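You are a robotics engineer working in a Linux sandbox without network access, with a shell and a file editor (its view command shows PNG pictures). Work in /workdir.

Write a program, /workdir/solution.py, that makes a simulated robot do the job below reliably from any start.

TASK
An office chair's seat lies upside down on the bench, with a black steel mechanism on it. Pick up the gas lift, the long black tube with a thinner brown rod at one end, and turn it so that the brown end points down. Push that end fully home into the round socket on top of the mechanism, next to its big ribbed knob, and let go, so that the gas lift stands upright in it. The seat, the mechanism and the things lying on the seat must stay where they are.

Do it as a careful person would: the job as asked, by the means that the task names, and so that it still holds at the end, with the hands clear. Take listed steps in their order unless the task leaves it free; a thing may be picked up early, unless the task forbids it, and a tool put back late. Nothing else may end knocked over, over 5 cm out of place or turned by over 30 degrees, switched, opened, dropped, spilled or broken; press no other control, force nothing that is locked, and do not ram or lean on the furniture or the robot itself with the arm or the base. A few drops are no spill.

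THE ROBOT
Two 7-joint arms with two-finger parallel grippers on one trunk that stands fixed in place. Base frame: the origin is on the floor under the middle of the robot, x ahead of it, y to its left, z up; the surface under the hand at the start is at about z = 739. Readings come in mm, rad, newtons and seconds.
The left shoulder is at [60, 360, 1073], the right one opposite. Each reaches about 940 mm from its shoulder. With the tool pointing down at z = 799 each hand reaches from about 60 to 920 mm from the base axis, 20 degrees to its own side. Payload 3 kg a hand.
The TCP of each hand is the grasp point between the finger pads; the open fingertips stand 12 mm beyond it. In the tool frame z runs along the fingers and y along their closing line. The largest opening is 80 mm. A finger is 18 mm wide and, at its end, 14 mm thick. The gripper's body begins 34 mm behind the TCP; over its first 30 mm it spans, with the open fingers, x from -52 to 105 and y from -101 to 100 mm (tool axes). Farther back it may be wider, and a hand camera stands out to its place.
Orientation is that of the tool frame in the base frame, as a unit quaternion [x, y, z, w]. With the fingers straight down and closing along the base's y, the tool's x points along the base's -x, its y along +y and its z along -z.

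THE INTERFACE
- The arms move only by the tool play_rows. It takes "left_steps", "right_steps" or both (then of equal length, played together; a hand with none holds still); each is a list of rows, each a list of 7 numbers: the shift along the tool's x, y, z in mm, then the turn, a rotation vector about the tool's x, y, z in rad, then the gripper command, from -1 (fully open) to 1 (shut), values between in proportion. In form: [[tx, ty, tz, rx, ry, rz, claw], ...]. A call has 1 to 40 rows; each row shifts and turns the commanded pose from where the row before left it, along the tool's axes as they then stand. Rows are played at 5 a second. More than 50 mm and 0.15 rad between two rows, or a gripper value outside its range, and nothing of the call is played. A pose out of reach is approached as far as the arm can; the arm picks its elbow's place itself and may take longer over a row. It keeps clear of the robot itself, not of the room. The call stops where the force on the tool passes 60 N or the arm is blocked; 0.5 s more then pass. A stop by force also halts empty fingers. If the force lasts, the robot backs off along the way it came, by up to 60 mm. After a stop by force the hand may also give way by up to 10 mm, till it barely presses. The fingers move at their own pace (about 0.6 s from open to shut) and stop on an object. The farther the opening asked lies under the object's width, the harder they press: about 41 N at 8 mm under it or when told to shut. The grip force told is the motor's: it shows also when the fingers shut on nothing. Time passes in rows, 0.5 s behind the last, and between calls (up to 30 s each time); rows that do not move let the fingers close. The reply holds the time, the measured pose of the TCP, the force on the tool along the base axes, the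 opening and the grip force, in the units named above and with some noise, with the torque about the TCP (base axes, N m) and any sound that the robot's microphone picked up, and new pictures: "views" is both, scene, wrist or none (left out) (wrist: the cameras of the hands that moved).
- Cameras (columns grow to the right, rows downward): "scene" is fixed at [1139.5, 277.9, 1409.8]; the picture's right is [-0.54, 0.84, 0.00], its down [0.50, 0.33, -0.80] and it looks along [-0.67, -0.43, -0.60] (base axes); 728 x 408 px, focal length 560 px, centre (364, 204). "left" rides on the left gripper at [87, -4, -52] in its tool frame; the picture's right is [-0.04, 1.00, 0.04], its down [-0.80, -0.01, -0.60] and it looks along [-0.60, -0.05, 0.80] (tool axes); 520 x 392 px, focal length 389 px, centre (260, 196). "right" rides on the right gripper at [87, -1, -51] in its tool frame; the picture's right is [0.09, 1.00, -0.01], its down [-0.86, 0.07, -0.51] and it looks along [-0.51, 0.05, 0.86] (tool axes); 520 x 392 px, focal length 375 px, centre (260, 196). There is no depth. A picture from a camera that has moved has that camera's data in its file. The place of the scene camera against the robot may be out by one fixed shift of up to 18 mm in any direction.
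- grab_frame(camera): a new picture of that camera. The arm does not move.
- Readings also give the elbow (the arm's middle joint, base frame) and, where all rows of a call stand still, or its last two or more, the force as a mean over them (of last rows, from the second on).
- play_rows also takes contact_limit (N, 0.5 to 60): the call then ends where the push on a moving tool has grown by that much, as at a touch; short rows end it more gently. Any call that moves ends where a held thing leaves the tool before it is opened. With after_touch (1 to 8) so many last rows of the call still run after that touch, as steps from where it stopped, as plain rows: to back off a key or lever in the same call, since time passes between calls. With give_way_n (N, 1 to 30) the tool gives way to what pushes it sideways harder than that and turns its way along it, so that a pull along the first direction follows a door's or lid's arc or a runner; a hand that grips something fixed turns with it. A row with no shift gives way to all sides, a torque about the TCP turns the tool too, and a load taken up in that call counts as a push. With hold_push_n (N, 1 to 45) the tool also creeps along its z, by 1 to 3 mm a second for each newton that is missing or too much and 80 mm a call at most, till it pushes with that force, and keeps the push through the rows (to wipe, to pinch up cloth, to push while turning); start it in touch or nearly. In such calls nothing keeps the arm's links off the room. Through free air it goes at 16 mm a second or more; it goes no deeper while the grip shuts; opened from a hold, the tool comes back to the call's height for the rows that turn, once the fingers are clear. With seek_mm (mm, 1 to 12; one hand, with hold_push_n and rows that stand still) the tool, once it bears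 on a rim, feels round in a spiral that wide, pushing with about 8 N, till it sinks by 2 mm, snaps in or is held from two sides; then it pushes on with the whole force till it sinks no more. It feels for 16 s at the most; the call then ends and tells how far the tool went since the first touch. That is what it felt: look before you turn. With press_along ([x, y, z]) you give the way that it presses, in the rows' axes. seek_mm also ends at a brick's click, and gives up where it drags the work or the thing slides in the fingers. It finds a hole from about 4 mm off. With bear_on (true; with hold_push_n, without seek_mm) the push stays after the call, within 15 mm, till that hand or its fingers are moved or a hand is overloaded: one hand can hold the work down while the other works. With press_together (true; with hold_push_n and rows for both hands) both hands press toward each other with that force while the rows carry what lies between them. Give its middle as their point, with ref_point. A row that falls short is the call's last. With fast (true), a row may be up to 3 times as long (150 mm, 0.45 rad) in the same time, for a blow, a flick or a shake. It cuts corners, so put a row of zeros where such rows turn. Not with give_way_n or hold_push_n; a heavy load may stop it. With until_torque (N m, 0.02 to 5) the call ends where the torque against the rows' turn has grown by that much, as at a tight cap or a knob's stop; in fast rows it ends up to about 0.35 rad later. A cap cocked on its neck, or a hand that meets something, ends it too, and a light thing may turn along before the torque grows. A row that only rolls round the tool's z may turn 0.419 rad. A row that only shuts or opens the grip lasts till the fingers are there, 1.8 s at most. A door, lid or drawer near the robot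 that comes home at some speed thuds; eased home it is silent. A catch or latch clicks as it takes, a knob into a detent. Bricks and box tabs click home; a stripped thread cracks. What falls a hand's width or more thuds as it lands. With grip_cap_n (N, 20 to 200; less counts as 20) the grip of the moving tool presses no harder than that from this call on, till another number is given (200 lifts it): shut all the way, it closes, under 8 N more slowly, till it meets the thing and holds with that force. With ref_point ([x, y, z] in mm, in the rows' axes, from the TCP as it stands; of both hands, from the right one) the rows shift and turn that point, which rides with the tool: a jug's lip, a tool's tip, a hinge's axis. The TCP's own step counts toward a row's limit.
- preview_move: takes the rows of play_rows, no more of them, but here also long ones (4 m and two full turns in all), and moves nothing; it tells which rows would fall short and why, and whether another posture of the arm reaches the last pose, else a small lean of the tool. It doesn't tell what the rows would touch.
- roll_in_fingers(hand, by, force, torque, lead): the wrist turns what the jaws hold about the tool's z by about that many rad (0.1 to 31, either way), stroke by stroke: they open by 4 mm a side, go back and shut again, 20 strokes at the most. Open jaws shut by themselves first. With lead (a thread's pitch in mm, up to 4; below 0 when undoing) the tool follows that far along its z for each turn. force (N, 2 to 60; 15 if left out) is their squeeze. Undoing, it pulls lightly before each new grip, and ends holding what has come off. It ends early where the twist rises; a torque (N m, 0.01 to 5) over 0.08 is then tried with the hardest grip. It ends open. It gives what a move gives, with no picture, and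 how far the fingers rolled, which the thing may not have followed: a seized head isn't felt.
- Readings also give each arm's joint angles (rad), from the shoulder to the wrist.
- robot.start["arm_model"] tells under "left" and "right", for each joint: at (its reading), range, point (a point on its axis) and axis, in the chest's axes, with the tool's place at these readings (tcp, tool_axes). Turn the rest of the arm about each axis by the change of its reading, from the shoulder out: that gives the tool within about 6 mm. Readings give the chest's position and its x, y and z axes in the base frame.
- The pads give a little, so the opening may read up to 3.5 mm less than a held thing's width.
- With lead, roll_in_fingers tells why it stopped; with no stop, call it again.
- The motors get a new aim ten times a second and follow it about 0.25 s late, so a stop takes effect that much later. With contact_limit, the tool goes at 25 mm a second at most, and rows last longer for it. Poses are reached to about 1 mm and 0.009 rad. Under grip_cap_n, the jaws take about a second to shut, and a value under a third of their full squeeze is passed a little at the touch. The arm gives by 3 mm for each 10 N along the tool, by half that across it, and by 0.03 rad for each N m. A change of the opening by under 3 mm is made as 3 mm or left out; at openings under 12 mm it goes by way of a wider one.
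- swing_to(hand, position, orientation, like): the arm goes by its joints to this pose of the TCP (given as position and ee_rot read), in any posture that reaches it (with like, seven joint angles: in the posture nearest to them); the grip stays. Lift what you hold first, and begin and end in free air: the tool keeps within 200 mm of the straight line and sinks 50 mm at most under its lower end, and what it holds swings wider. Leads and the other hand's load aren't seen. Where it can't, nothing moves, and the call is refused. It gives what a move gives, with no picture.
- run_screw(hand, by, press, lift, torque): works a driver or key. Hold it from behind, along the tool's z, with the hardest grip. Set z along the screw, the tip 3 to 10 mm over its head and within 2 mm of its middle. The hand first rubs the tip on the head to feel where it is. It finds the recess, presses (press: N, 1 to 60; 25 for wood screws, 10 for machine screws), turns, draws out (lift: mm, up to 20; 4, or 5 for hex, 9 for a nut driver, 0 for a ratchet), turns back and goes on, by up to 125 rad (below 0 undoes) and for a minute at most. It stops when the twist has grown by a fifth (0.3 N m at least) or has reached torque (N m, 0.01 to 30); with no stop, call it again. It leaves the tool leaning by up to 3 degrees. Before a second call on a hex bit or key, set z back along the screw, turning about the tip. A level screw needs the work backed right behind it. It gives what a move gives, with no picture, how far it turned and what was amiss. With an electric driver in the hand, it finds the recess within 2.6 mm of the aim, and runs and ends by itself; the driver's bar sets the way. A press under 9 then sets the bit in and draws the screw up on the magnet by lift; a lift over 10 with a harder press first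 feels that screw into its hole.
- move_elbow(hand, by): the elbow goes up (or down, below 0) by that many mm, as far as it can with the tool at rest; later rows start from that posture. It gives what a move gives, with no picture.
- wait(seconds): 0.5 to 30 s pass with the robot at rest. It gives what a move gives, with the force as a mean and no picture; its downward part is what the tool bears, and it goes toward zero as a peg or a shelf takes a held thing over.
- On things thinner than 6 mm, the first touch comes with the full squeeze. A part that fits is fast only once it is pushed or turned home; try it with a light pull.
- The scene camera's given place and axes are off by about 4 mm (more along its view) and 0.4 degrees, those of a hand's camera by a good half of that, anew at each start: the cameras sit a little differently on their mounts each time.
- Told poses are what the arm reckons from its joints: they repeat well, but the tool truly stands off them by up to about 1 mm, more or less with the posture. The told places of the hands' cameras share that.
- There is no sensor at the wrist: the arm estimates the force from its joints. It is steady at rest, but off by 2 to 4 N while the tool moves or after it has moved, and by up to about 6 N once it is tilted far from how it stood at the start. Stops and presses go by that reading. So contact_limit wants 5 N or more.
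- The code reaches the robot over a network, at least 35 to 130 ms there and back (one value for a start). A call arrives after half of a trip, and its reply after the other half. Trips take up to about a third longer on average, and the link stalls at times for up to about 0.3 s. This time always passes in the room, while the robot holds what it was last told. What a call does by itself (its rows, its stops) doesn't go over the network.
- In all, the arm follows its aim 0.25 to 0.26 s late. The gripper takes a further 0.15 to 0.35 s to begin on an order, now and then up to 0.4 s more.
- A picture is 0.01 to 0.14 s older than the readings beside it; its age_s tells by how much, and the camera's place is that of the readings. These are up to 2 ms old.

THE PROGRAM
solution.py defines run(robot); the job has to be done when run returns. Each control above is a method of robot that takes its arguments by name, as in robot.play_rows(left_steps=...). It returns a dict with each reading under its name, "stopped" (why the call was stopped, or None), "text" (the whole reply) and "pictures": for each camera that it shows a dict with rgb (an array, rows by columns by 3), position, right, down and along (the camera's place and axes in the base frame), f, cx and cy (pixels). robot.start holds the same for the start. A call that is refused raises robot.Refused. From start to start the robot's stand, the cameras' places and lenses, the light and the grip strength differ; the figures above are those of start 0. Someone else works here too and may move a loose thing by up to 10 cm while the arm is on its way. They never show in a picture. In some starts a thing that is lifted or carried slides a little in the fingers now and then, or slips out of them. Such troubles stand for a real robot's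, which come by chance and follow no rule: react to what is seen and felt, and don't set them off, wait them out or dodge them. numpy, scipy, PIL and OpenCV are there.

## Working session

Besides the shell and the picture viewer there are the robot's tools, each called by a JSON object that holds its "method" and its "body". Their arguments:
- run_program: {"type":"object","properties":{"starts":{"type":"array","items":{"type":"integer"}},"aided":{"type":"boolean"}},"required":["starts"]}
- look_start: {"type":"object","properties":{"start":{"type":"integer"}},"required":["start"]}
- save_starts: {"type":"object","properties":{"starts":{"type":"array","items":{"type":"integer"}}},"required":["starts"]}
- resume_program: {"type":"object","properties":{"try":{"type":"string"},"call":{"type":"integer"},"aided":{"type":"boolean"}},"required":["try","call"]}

Start 0 reads:
t: 0.0
left_position: [498.8, 181.9, 1104.1]
left_ee_rot: [0.0, 1.0, 0.001, 0.001]
left_ft_force: [0.0, 0.0, 0.0]
left_wrist_torque: [0.0, 0.0, 0.0]
left_grip_width: 80.0
left_finger_force: 0.1
left_joint angles: [0.251, -0.248, 0.126, 2.257, 0.031, 1.131, 0.36]
left_elbow: [59.1, 350.1, 1398.9]
right_position: [539.1, -299.0, 1068.5]
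right_ee_rot: [-0.001, 1.0, 0.0, -0.001]
right_ft_force: [0.0, 0.0, 0.0]
right_wrist_torque: [0.0, 0.0, 0.0]
right_grip_width: 80.0
right_finger_force: 0.0
right_joint angles: [0.065, -0.187, 0.059, 2.288, 0.012, 1.042, 0.115]
right_elbow: [82.0, -354.0, 1399.0]
chest position: [-0.0, 0.0, 1073.2]
chest axes: [[1.0, 0.0, 0.0], [0.0, 1.0, 0.0], [0.0, 0.0, 1.0]]
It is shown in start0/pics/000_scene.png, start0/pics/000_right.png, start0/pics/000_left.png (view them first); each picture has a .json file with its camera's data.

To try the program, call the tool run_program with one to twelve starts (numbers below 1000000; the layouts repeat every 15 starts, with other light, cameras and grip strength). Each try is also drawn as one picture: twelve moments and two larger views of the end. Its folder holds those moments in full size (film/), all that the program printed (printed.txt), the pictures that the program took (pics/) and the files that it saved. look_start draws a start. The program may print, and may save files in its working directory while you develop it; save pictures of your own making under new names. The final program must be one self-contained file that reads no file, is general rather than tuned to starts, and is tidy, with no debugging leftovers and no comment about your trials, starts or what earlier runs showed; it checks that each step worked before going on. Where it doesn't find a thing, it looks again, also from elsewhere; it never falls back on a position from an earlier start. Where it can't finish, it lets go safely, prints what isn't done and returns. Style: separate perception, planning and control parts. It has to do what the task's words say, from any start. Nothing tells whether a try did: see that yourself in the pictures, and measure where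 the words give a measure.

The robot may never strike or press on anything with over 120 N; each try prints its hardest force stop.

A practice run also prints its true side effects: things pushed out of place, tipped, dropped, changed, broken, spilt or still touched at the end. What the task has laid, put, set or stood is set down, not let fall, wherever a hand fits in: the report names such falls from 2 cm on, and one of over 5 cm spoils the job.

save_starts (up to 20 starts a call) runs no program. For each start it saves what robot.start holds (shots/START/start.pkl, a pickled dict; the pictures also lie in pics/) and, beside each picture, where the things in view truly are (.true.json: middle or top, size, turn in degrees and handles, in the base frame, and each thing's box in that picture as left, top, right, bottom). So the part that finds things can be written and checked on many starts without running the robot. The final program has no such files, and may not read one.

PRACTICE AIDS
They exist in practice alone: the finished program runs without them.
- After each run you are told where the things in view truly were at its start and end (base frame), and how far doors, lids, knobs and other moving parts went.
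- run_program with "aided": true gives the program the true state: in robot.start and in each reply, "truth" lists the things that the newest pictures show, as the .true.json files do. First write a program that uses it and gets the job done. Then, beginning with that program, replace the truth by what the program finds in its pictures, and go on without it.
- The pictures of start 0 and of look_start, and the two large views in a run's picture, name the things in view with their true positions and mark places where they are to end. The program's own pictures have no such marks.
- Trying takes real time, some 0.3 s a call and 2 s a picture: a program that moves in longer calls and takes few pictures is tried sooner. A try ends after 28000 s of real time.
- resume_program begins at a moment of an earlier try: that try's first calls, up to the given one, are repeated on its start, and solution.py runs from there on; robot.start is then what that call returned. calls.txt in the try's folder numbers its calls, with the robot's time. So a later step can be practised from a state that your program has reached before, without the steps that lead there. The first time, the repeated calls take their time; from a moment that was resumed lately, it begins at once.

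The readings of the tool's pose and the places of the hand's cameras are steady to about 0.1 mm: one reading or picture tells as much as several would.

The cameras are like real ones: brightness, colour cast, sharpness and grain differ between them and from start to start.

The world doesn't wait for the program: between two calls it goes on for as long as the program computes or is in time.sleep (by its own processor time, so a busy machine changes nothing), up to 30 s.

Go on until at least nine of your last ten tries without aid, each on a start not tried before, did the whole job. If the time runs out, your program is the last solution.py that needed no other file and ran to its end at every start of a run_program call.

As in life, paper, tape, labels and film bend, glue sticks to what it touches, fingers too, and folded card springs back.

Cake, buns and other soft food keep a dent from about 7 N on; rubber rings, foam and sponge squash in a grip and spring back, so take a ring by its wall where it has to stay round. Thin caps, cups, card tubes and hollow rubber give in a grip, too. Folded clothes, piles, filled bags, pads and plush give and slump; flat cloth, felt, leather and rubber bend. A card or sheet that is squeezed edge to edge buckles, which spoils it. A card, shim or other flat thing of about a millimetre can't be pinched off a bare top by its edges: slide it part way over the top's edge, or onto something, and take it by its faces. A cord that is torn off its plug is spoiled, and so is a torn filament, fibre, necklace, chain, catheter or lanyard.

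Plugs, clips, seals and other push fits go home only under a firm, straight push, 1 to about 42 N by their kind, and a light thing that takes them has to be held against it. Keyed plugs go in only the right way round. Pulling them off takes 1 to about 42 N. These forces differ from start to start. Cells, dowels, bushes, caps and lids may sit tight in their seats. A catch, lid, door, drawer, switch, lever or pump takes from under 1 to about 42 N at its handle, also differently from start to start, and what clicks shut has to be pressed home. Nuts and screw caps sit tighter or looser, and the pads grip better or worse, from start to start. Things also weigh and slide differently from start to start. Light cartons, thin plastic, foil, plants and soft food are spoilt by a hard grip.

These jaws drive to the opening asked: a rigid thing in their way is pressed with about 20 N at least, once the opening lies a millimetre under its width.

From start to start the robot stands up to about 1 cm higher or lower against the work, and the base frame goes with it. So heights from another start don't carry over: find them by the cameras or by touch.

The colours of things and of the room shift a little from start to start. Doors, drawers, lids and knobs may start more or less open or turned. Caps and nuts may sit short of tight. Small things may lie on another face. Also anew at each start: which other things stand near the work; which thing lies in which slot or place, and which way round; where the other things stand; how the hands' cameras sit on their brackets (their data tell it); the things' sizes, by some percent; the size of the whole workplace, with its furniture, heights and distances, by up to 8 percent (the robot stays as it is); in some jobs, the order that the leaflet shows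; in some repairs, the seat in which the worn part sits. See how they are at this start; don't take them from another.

```bash
cd /workdir; ls -laR . | head -50; cat start0/pics/*.json; nproc; python3 -V
```

```text
.:
total 16
drwxr-xr-x  4 agent agent 4096 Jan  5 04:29 .
drwxr-xr-x 22 root  root  4096 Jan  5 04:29 ..
drwxr-xr-x  2 agent agent 4096 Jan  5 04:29 pics
drwxr-xr-x  3 agent agent 4096 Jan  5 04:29 start0

./pics:
total 8
drwxr-xr-x 2 agent agent 4096 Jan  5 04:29 .
drwxr-xr-x 4 agent agent 4096 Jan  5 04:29 ..

./start0:
total 12
drwxr-xr-x 3 agent agent 4096 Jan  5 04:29 .
drwxr-xr-x 4 agent agent 4096 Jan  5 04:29 ..
drwxr-xr-x 2 agent agent 4096 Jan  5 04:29 pics

./start0/pics:
total 1240
drwxr-xr-x 2 agent agent   4096 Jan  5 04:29 .
drwxr-xr-x 3 agent agent   4096 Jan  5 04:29 ..
-rw-r--r-- 1 agent agent    197 Jan  1  1970 000_left.json
-rw-r--r-- 1 agent agent 372274 Jan  1  1970 000_left.png
-rw-r--r-- 1 agent agent    197 Jan  1  1970 000_right.json
-rw-r--r-- 1 agent agent 348787 Jan  1  1970 000_right.png
-rw-r--r-- 1 agent agent    196 Jan  1  1970 000_scene.json
-rw-r--r-- 1 agent agent 524109 Jan  1  1970 000_scene.png
{"position": [412.1, 178.2, 1155.9], "right": [0.0345, 0.9988, -0.0339], "down": [0.8005, -0.0073, 0.5992], "along": [0.5983, -0.0478, -0.7998], "f": 388.6, "cx": 260.0, "cy": 196.0, "age_s": 0.04}{"position": [452.2, -298.9, 1120.1], "right": [-0.0925, 0.9957, 0.0076], "down": [0.8563, 0.0756, 0.5109], "along": [0.5082, 0.0538, -0.8596], "f": 374.6, "cx": 260.0, "cy": 196.0, "age_s": 0.046}{"position": [1139.5, 277.9, 1409.8], "right": [-0.5438, 0.8392, 0.0], "down": [0.5038, 0.3265, -0.7998], "along": [-0.6712, -0.435, -0.6003], "f": 560.5, "cx": 364.0, "cy": 204.0, "age_s": 0.064}2
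Python 3.13.15
```

View /workdir/start0/pics/000_scene.png

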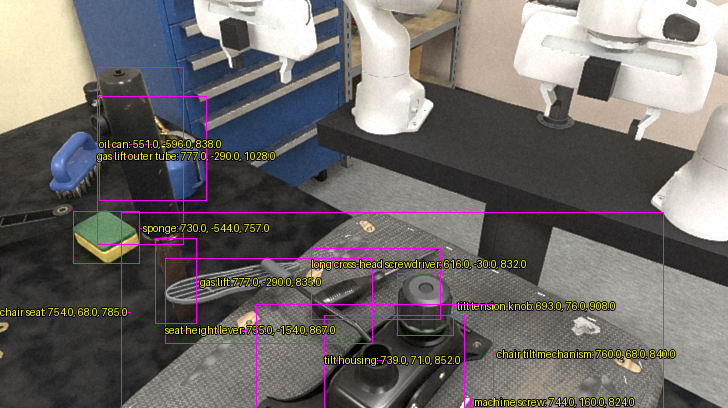

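View /workdir/start0/pics/000_right.png

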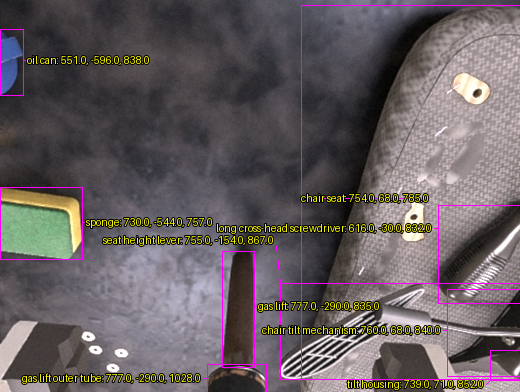

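View /workdir/start0/pics/000_left.png

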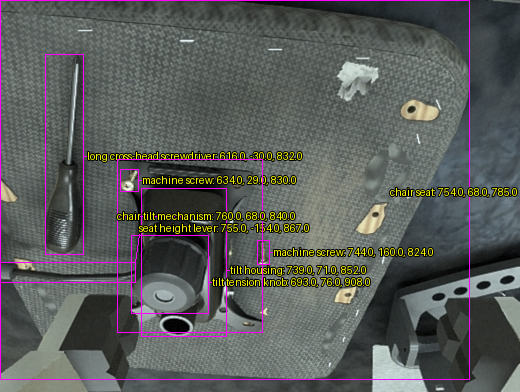

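{"method": "save_starts", "body": {"starts": [0,1,2,3,4,5,6,7,8,9,10,11,12,13,14,15,16,17,18,19]}}

```text
shots/0: start.pkl, pics/000_scene.true.json, pics/000_right.true.json, pics/000_left.true.json
shots/1: start.pkl, pics/000_scene.true.json, pics/000_right.true.json, pics/000_left.true.json
shots/2: start.pkl, pics/000_scene.true.json, pics/000_right.true.json, pics/000_left.true.json
shots/3: start.pkl, pics/000_scene.true.json, pics/000_right.true.json, pics/000_left.true.json
shots/4: start.pkl, pics/000_scene.true.json, pics/000_right.true.json, pics/000_left.true.json
shots/5: start.pkl, pics/000_scene.true.json, pics/000_right.true.json, pics/000_left.true.json
shots/6: start.pkl, pics/000_scene.true.json, pics/000_right.true.json, pics/000_left.true.json
shots/7: start.pkl, pics/000_scene.true.json, pics/000_right.true.json, pics/000_left.true.json
shots/8: start.pkl, pics/000_scene.true.json, pics/000_right.true.json, pics/000_left.true.json
shots/9: start.pkl, pics/000_scene.true.json, pics/000_right.true.json, pics/000_left.true.json
shots/10: start.pkl, pics/000_scene.true.json, pics/000_right.true.json, pics/000_left.true.json
shots/11: start.pkl, pics/000_scene.true.json, pics/000_right.true.json, pics/000_left.true.json
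shots/12: start.pkl, pics/000_scene.true.json, pics/000_right.true.json, pics/000_left.true.json
shots/13: start.pkl, pics/000_scene.true.json, pics/000_right.true.json, pics/000_left.true.json
shots/14: start.pkl, pics/000_scene.true.json, pics/000_right.true.json, pics/000_left.true.json
shots/15: start.pkl, pics/000_scene.true.json, pics/000_right.true.json, pics/000_left.true.json
shots/16: start.pkl, pics/000_scene.true.json, pics/000_right.true.json, pics/000_left.true.json
shots/17: start.pkl, pics/000_scene.true.json, pics/000_right.true.json, pics/000_left.true.json
shots/18: start.pkl, pics/000_scene.true.json, pics/000_right.true.json, pics/000_left.true.json
shots/19: start.pkl, pics/000_scene.true.json, pics/000_right.true.json, pics/000_left.true.json
```

```bash
cd /workdir; ls shots/0 shots/0/pics; cat shots/0/pics/000_scene.true.json; echo; python3 -c "
import pickle
s=pickle.load(open('shots/0/start.pkl','rb'))
for k,v in s.items():
    if k!='pictures': print(k,':',v)
print({k:{a:(b if a!='rgb' else b.shape) for a,b in v.items()} for k,v in s['pictures'].items()})
"
```

```text
shots/0:
pics
start.pkl

shots/0/pics:
000_left.json
000_left.png
000_left.true.json
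000_right.json
000_right.png
000_right.true.json
000_scene.json
000_scene.png
000_scene.true.json
{"time_s": 0.0, "things": [{"name": "tilt housing", "centre": [739.0, 71.0, 852.0], "moves": "turns", "axis": [0.12, 0.99, 0.0], "pivot": [783.0, 66.0, 847.0], "now": -0.0, "shut_open": [0.0, 10.0], "box": [324, 315, 464, 408]}, {"name": "gas lift outer tube", "centre": [777.0, -290.0, 1028.0], "moves": "slides", "axis": [0.0, 0.0, -1.0], "now": -0.0, "shut_open": [0.0, 106.0], "box": [97, 67, 183, 244]}, {"name": "tilt tension knob", "centre": [693.0, 76.0, 908.0], "handles": [[693.0, 76.0, 912.0]], "moves": "turns", "axis": [0.0, 0.0, -1.0], "pivot": [693.0, 76.0, 912.0], "now": 0.0, "shut_open": [0.0, 720.0], "box": [397, 273, 453, 335]}, {"name": "seat height lever", "centre": [755.0, -154.0, 867.0], "handles": [[787.0, -198.0, 865.0]], "moves": "turns", "axis": [0.99, -0.12, 0.0], "pivot": [744.0, 38.0, 852.0], "now": -0.0, "shut_open": [0.0, 9.0], "box": [165, 258, 372, 343]}, {"name": "gas lift", "centre": [777.0, -290.0, 835.0], "size": [30.0, 29.0, 191.0], "yaw": -98.0, "tilt": 0, "foot_top_z": [739.0, 930.0], "box": [155, 238, 196, 323]}, {"name": "machine screw", "centre": [634.0, 29.0, 830.0], "size": [15.0, 14.0, 30.0], "yaw": -97.0, "tilt": 0, "foot_top_z": [815.0, 845.0]}, {"name": "long cross-head screwdriver", "centre": [616.0, -30.0, 832.0], "size": [34.0, 34.0, 228.0], "yaw": -21.0, "tilt": 88, "foot_top_z": [811.0, 853.0], "box": [311, 248, 440, 319]}, {"name": "machine screw", "centre": [744.0, 160.0, 824.0], "size": [15.0, 14.0, 30.0], "yaw": 73.0, "tilt": 81, "foot_top_z": [812.0, 836.0], "box": [459, 397, 470, 408]}, {"name": "oil can", "centre": [551.0, -596.0, 838.0], "size": [197.0, 83.0, 197.0], "yaw": 106.0, "tilt": 0, "foot_top_z": [739.0, 936.0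], "handles": [[525.0, -503.0, 803.0]], "box": [99, 96, 206, 200]}, {"name": "chair tilt mechanism", "centre": [760.0, 68.0, 840.0], "size": [203.0, 274.0, 42.0], "yaw": -97.0, "tilt": 0, "foot_top_z": [819.0, 861.0], "box": [256, 304, 493, 408]}, {"name": "chair seat", "centre": [754.0, 68.0, 785.0], "size": [529.0, 565.0, 92.0], "yaw": -97.0, "tilt": 0, "foot_top_z": [739.0, 831.0], "box": [121, 212, 663, 408]}, {"name": "sponge", "centre": [730.0, -544.0, 757.0], "corners": [[758.0, -594.0, 770.0], [765.0, -499.0, 770.0], [702.0, -494.0, 770.0], [694.0, -589.0, 770.0]], "top_z": 773.0, "box": [73, 211, 139, 263]}]}
stopped : None
text : t: 0.0
left_position: [498.8, 181.9, 1104.1]
left_ee_rot: [0.0, 1.0, 0.001, 0.001]
left_ft_force: [0.0, 0.0, 0.0]
left_wrist_torque: [0.0, 0.0, 0.0]
left_grip_width: 80.0
left_finger_force: 0.1
left_joint angles: [0.251, -0.248, 0.126, 2.257, 0.031, 1.131, 0.36]
left_elbow: [59.1, 350.1, 1398.9]
right_position: [539.1, -299.0, 1068.5]
right_ee_rot: [-0.001, 1.0, 0.0, -0.001]
right_ft_force: [0.0, 0.0, 0.0]
right_wrist_torque: [0.0, 0.0, 0.0]
right_grip_width: 80.0
right_finger_force: 0.0
right_joint angles: [0.065, -0.187, 0.059, 2.288, 0.012, 1.042, 0.115]
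right_elbow: [82.0, -354.0, 1399.0]
chest position: [-0.0, 0.0, 1073.2]
chest axes: [[1.0, 0.0, 0.0], [0.0, 1.0, 0.0], [0.0, 0.0, 1.0]]
t : 0.0
left_position : [498.8, 181.9, 1104.1]
left_ee_rot : [0.0, 1.0, 0.001, 0.001]
left_ft_force : [0.0, 0.0, 0.0]
left_wrist_torque : [0.0, 0.0, 0.0]
left_grip_width : 80.0
left_finger_force : 0.1
left_joint angles : [0.251, -0.248, 0.126, 2.257, 0.031, 1.131, 0.36]
left_elbow : [59.1, 350.1, 1398.9]
right_position : [539.1, -299.0, 1068.5]
right_ee_rot : [-0.001, 1.0, 0.0, -0.001]
right_ft_force : [0.0, 0.0, 0.0]
right_wrist_torque : [0.0, 0.0, 0.0]
right_grip_width : 80.0
right_finger_force : 0.0
right_joint angles : [0.065, -0.187, 0.059, 2.288, 0.012, 1.042, 0.115]
right_elbow : [82.0, -354.0, 1399.0]
chest position : [-0.0, 0.0, 1073.2]
chest axes : [[1.0, 0.0, 0.0], [0.0, 1.0, 0.0], [0.0, 0.0, 1.0]]
arm_model : {'left': {'at': [0.25133, -0.24871, 0.12566, 2.25619, 0.03176, 1.13167, 0.35919], 'range': [[-2.86234, 2.86234], [-1.72788, 1.72788], [-2.86234, 2.86234], [0.10472, 3.03687], [-2.86234, 2.86234], [-0.57596, 3.12414], [-3.64774, 2.07694]], 'point': [[60.0, 360.0, 0.0], [60.0, 360.0, 0.0], [-15.3, 379.3, 306.3], [58.9, 349.6, 326.4], [416.3, 212.6, 238.1], [416.3, 212.6, 238.1], [498.8, 181.8, 131.1]], 'axis': [[0.0, 0.0, -1.0], [0.2488, 0.9686, 0.0], [0.2384, -0.0612, -0.9692], [0.3644, 0.9307, 0.0308], [-0.8478, 0.3179, 0.4245], [0.352, 0.936, 0.002], [-0.0014, -0.0016, 1.0]], 'slides': [False, False, False, False, False, False, False], 'tcp': [498.9, 182.0, 31.1], 'tool_axes': [[-1.0, 0.0005, -0.0014], [0.0005, 1.0, 0.0016], [0.0014, 0.0016, -1.0]]}, 'right': {'at': [0.0644, -0.1864, 0.05969, 2.2876, 0.01257, 1.04249, 0.11537], 'range': [[-2.86234, 2.86234], [-1.72788, 1.72788], [-2.86234, 2.86234], [0.10472, 3.03687],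 [-2.86234, 2.86234], [-0.57596, 3.12414], [-3.64774, 2.07694]], 'point': [[60.0, -360.0, 0.0], [60.0, -360.0, 0.0], [1.5, -363.8, 310.5], [82.0, -353.7, 325.8], [452.3, -309.3, 202.6], [452.3, -309.3, 202.6], [539.4, -299.1, 95.4]], 'axis': [[0.0, 0.0, 1.0], [-0.0643, 0.9979, 0.0], [-0.185, -0.0119, 0.9827], [-0.1226, 0.9924, -0.011], [0.8566, 0.1002, -0.5061], [-0.1163, 0.9932, -0.0002], [-0.0023, -0.0004, -1.0]], 'slides': [False, False, False, False, False, False, False], 'tcp': [539.2, -299.1, -4.6], 'tool_axes': [[-1.0, -0.0011, 0.0023], [-0.0011, 1.0, -0.0004], [-0.0023, -0.0004, -1.0]]}}
{'scene': {'position': array([1139.5,  277.9, 1409.8]), 'right': array([-0.5438,  0.8392,  0.    ]), 'down': array([ 0.5038,  0.3265, -0.7998]), 'along': array([-0.6712, -0.435 , -0.6003]), 'f': 560.5, 'cx': 364.0, 'cy': 204.0, 'age_s': 0.064, 'rgb': (408, 728, 3)}, 'right': {'position': array([ 452.2, -298.9, 1120.1]), 'right': array([-0.0925,  0.9957,  0.0076]), 'down': array([0.8563, 0.0756, 0.5109]), 'along': array([ 0.5082,  0.0538, -0.8596]), 'f': 374.6, 'cx': 260.0, 'cy': 196.0, 'age_s': 0.046, 'rgb': (392, 520, 3)}, 'left': {'position': array([ 412.1,  178.2, 1155.9]), 'right': array([ 0.0345,  0.9988, -0.0339]), 'down': array([ 0.8005, -0.0073,  0.5992]), 'along': array([ 0.5983, -0.0478, -0.7998]), 'f': 388.6, 'cx': 260.0, 'cy': 196.0, 'age_s': 0.04, 'rgb': (392, 520, 3)}}
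```

```bash
cd /workdir; mkdir -p dev; cat > dev/mont.py <<'E'
import pickle,sys,numpy as np,cv2
from PIL import Image
def mont(ims,cols,labels=None):
    h=max(i.shape[0] for i in ims); w=max(i.shape[1] for i in ims)
    rows=(len(ims)+cols-1)//cols
    o=np.zeros((rows*h,cols*w,3),np.uint8)
    for k,i in enumerate(ims):
        i=np.ascontiguousarray(i).copy()
        if labels: cv2.putText(i,str(labels[k]),(5,22),0,0.7,(255,255,0),2)
        o[k//cols*h:k//cols*h+i.shape[0],k%cols*w:k%cols*w+i.shape[1]]=i
    return o
if __name__=='__main__':
    for cam in ['scene','left','right']:
        for j,r in enumerate([range(0,8),range(8,16)] if cam=='scene' else [range(0,16)]):
            ims=[pickle.load(open(f'shots/{i}/start.pkl','rb'))['pictures'][cam]['rgb'] for i in r]
            Image.fromarray(mont(ims,2 if cam=='scene' else 4,list(r))).save(f'dev/m_{cam}{j}.png')
E
python3 dev/mont.py
```

```text
(no output)
```

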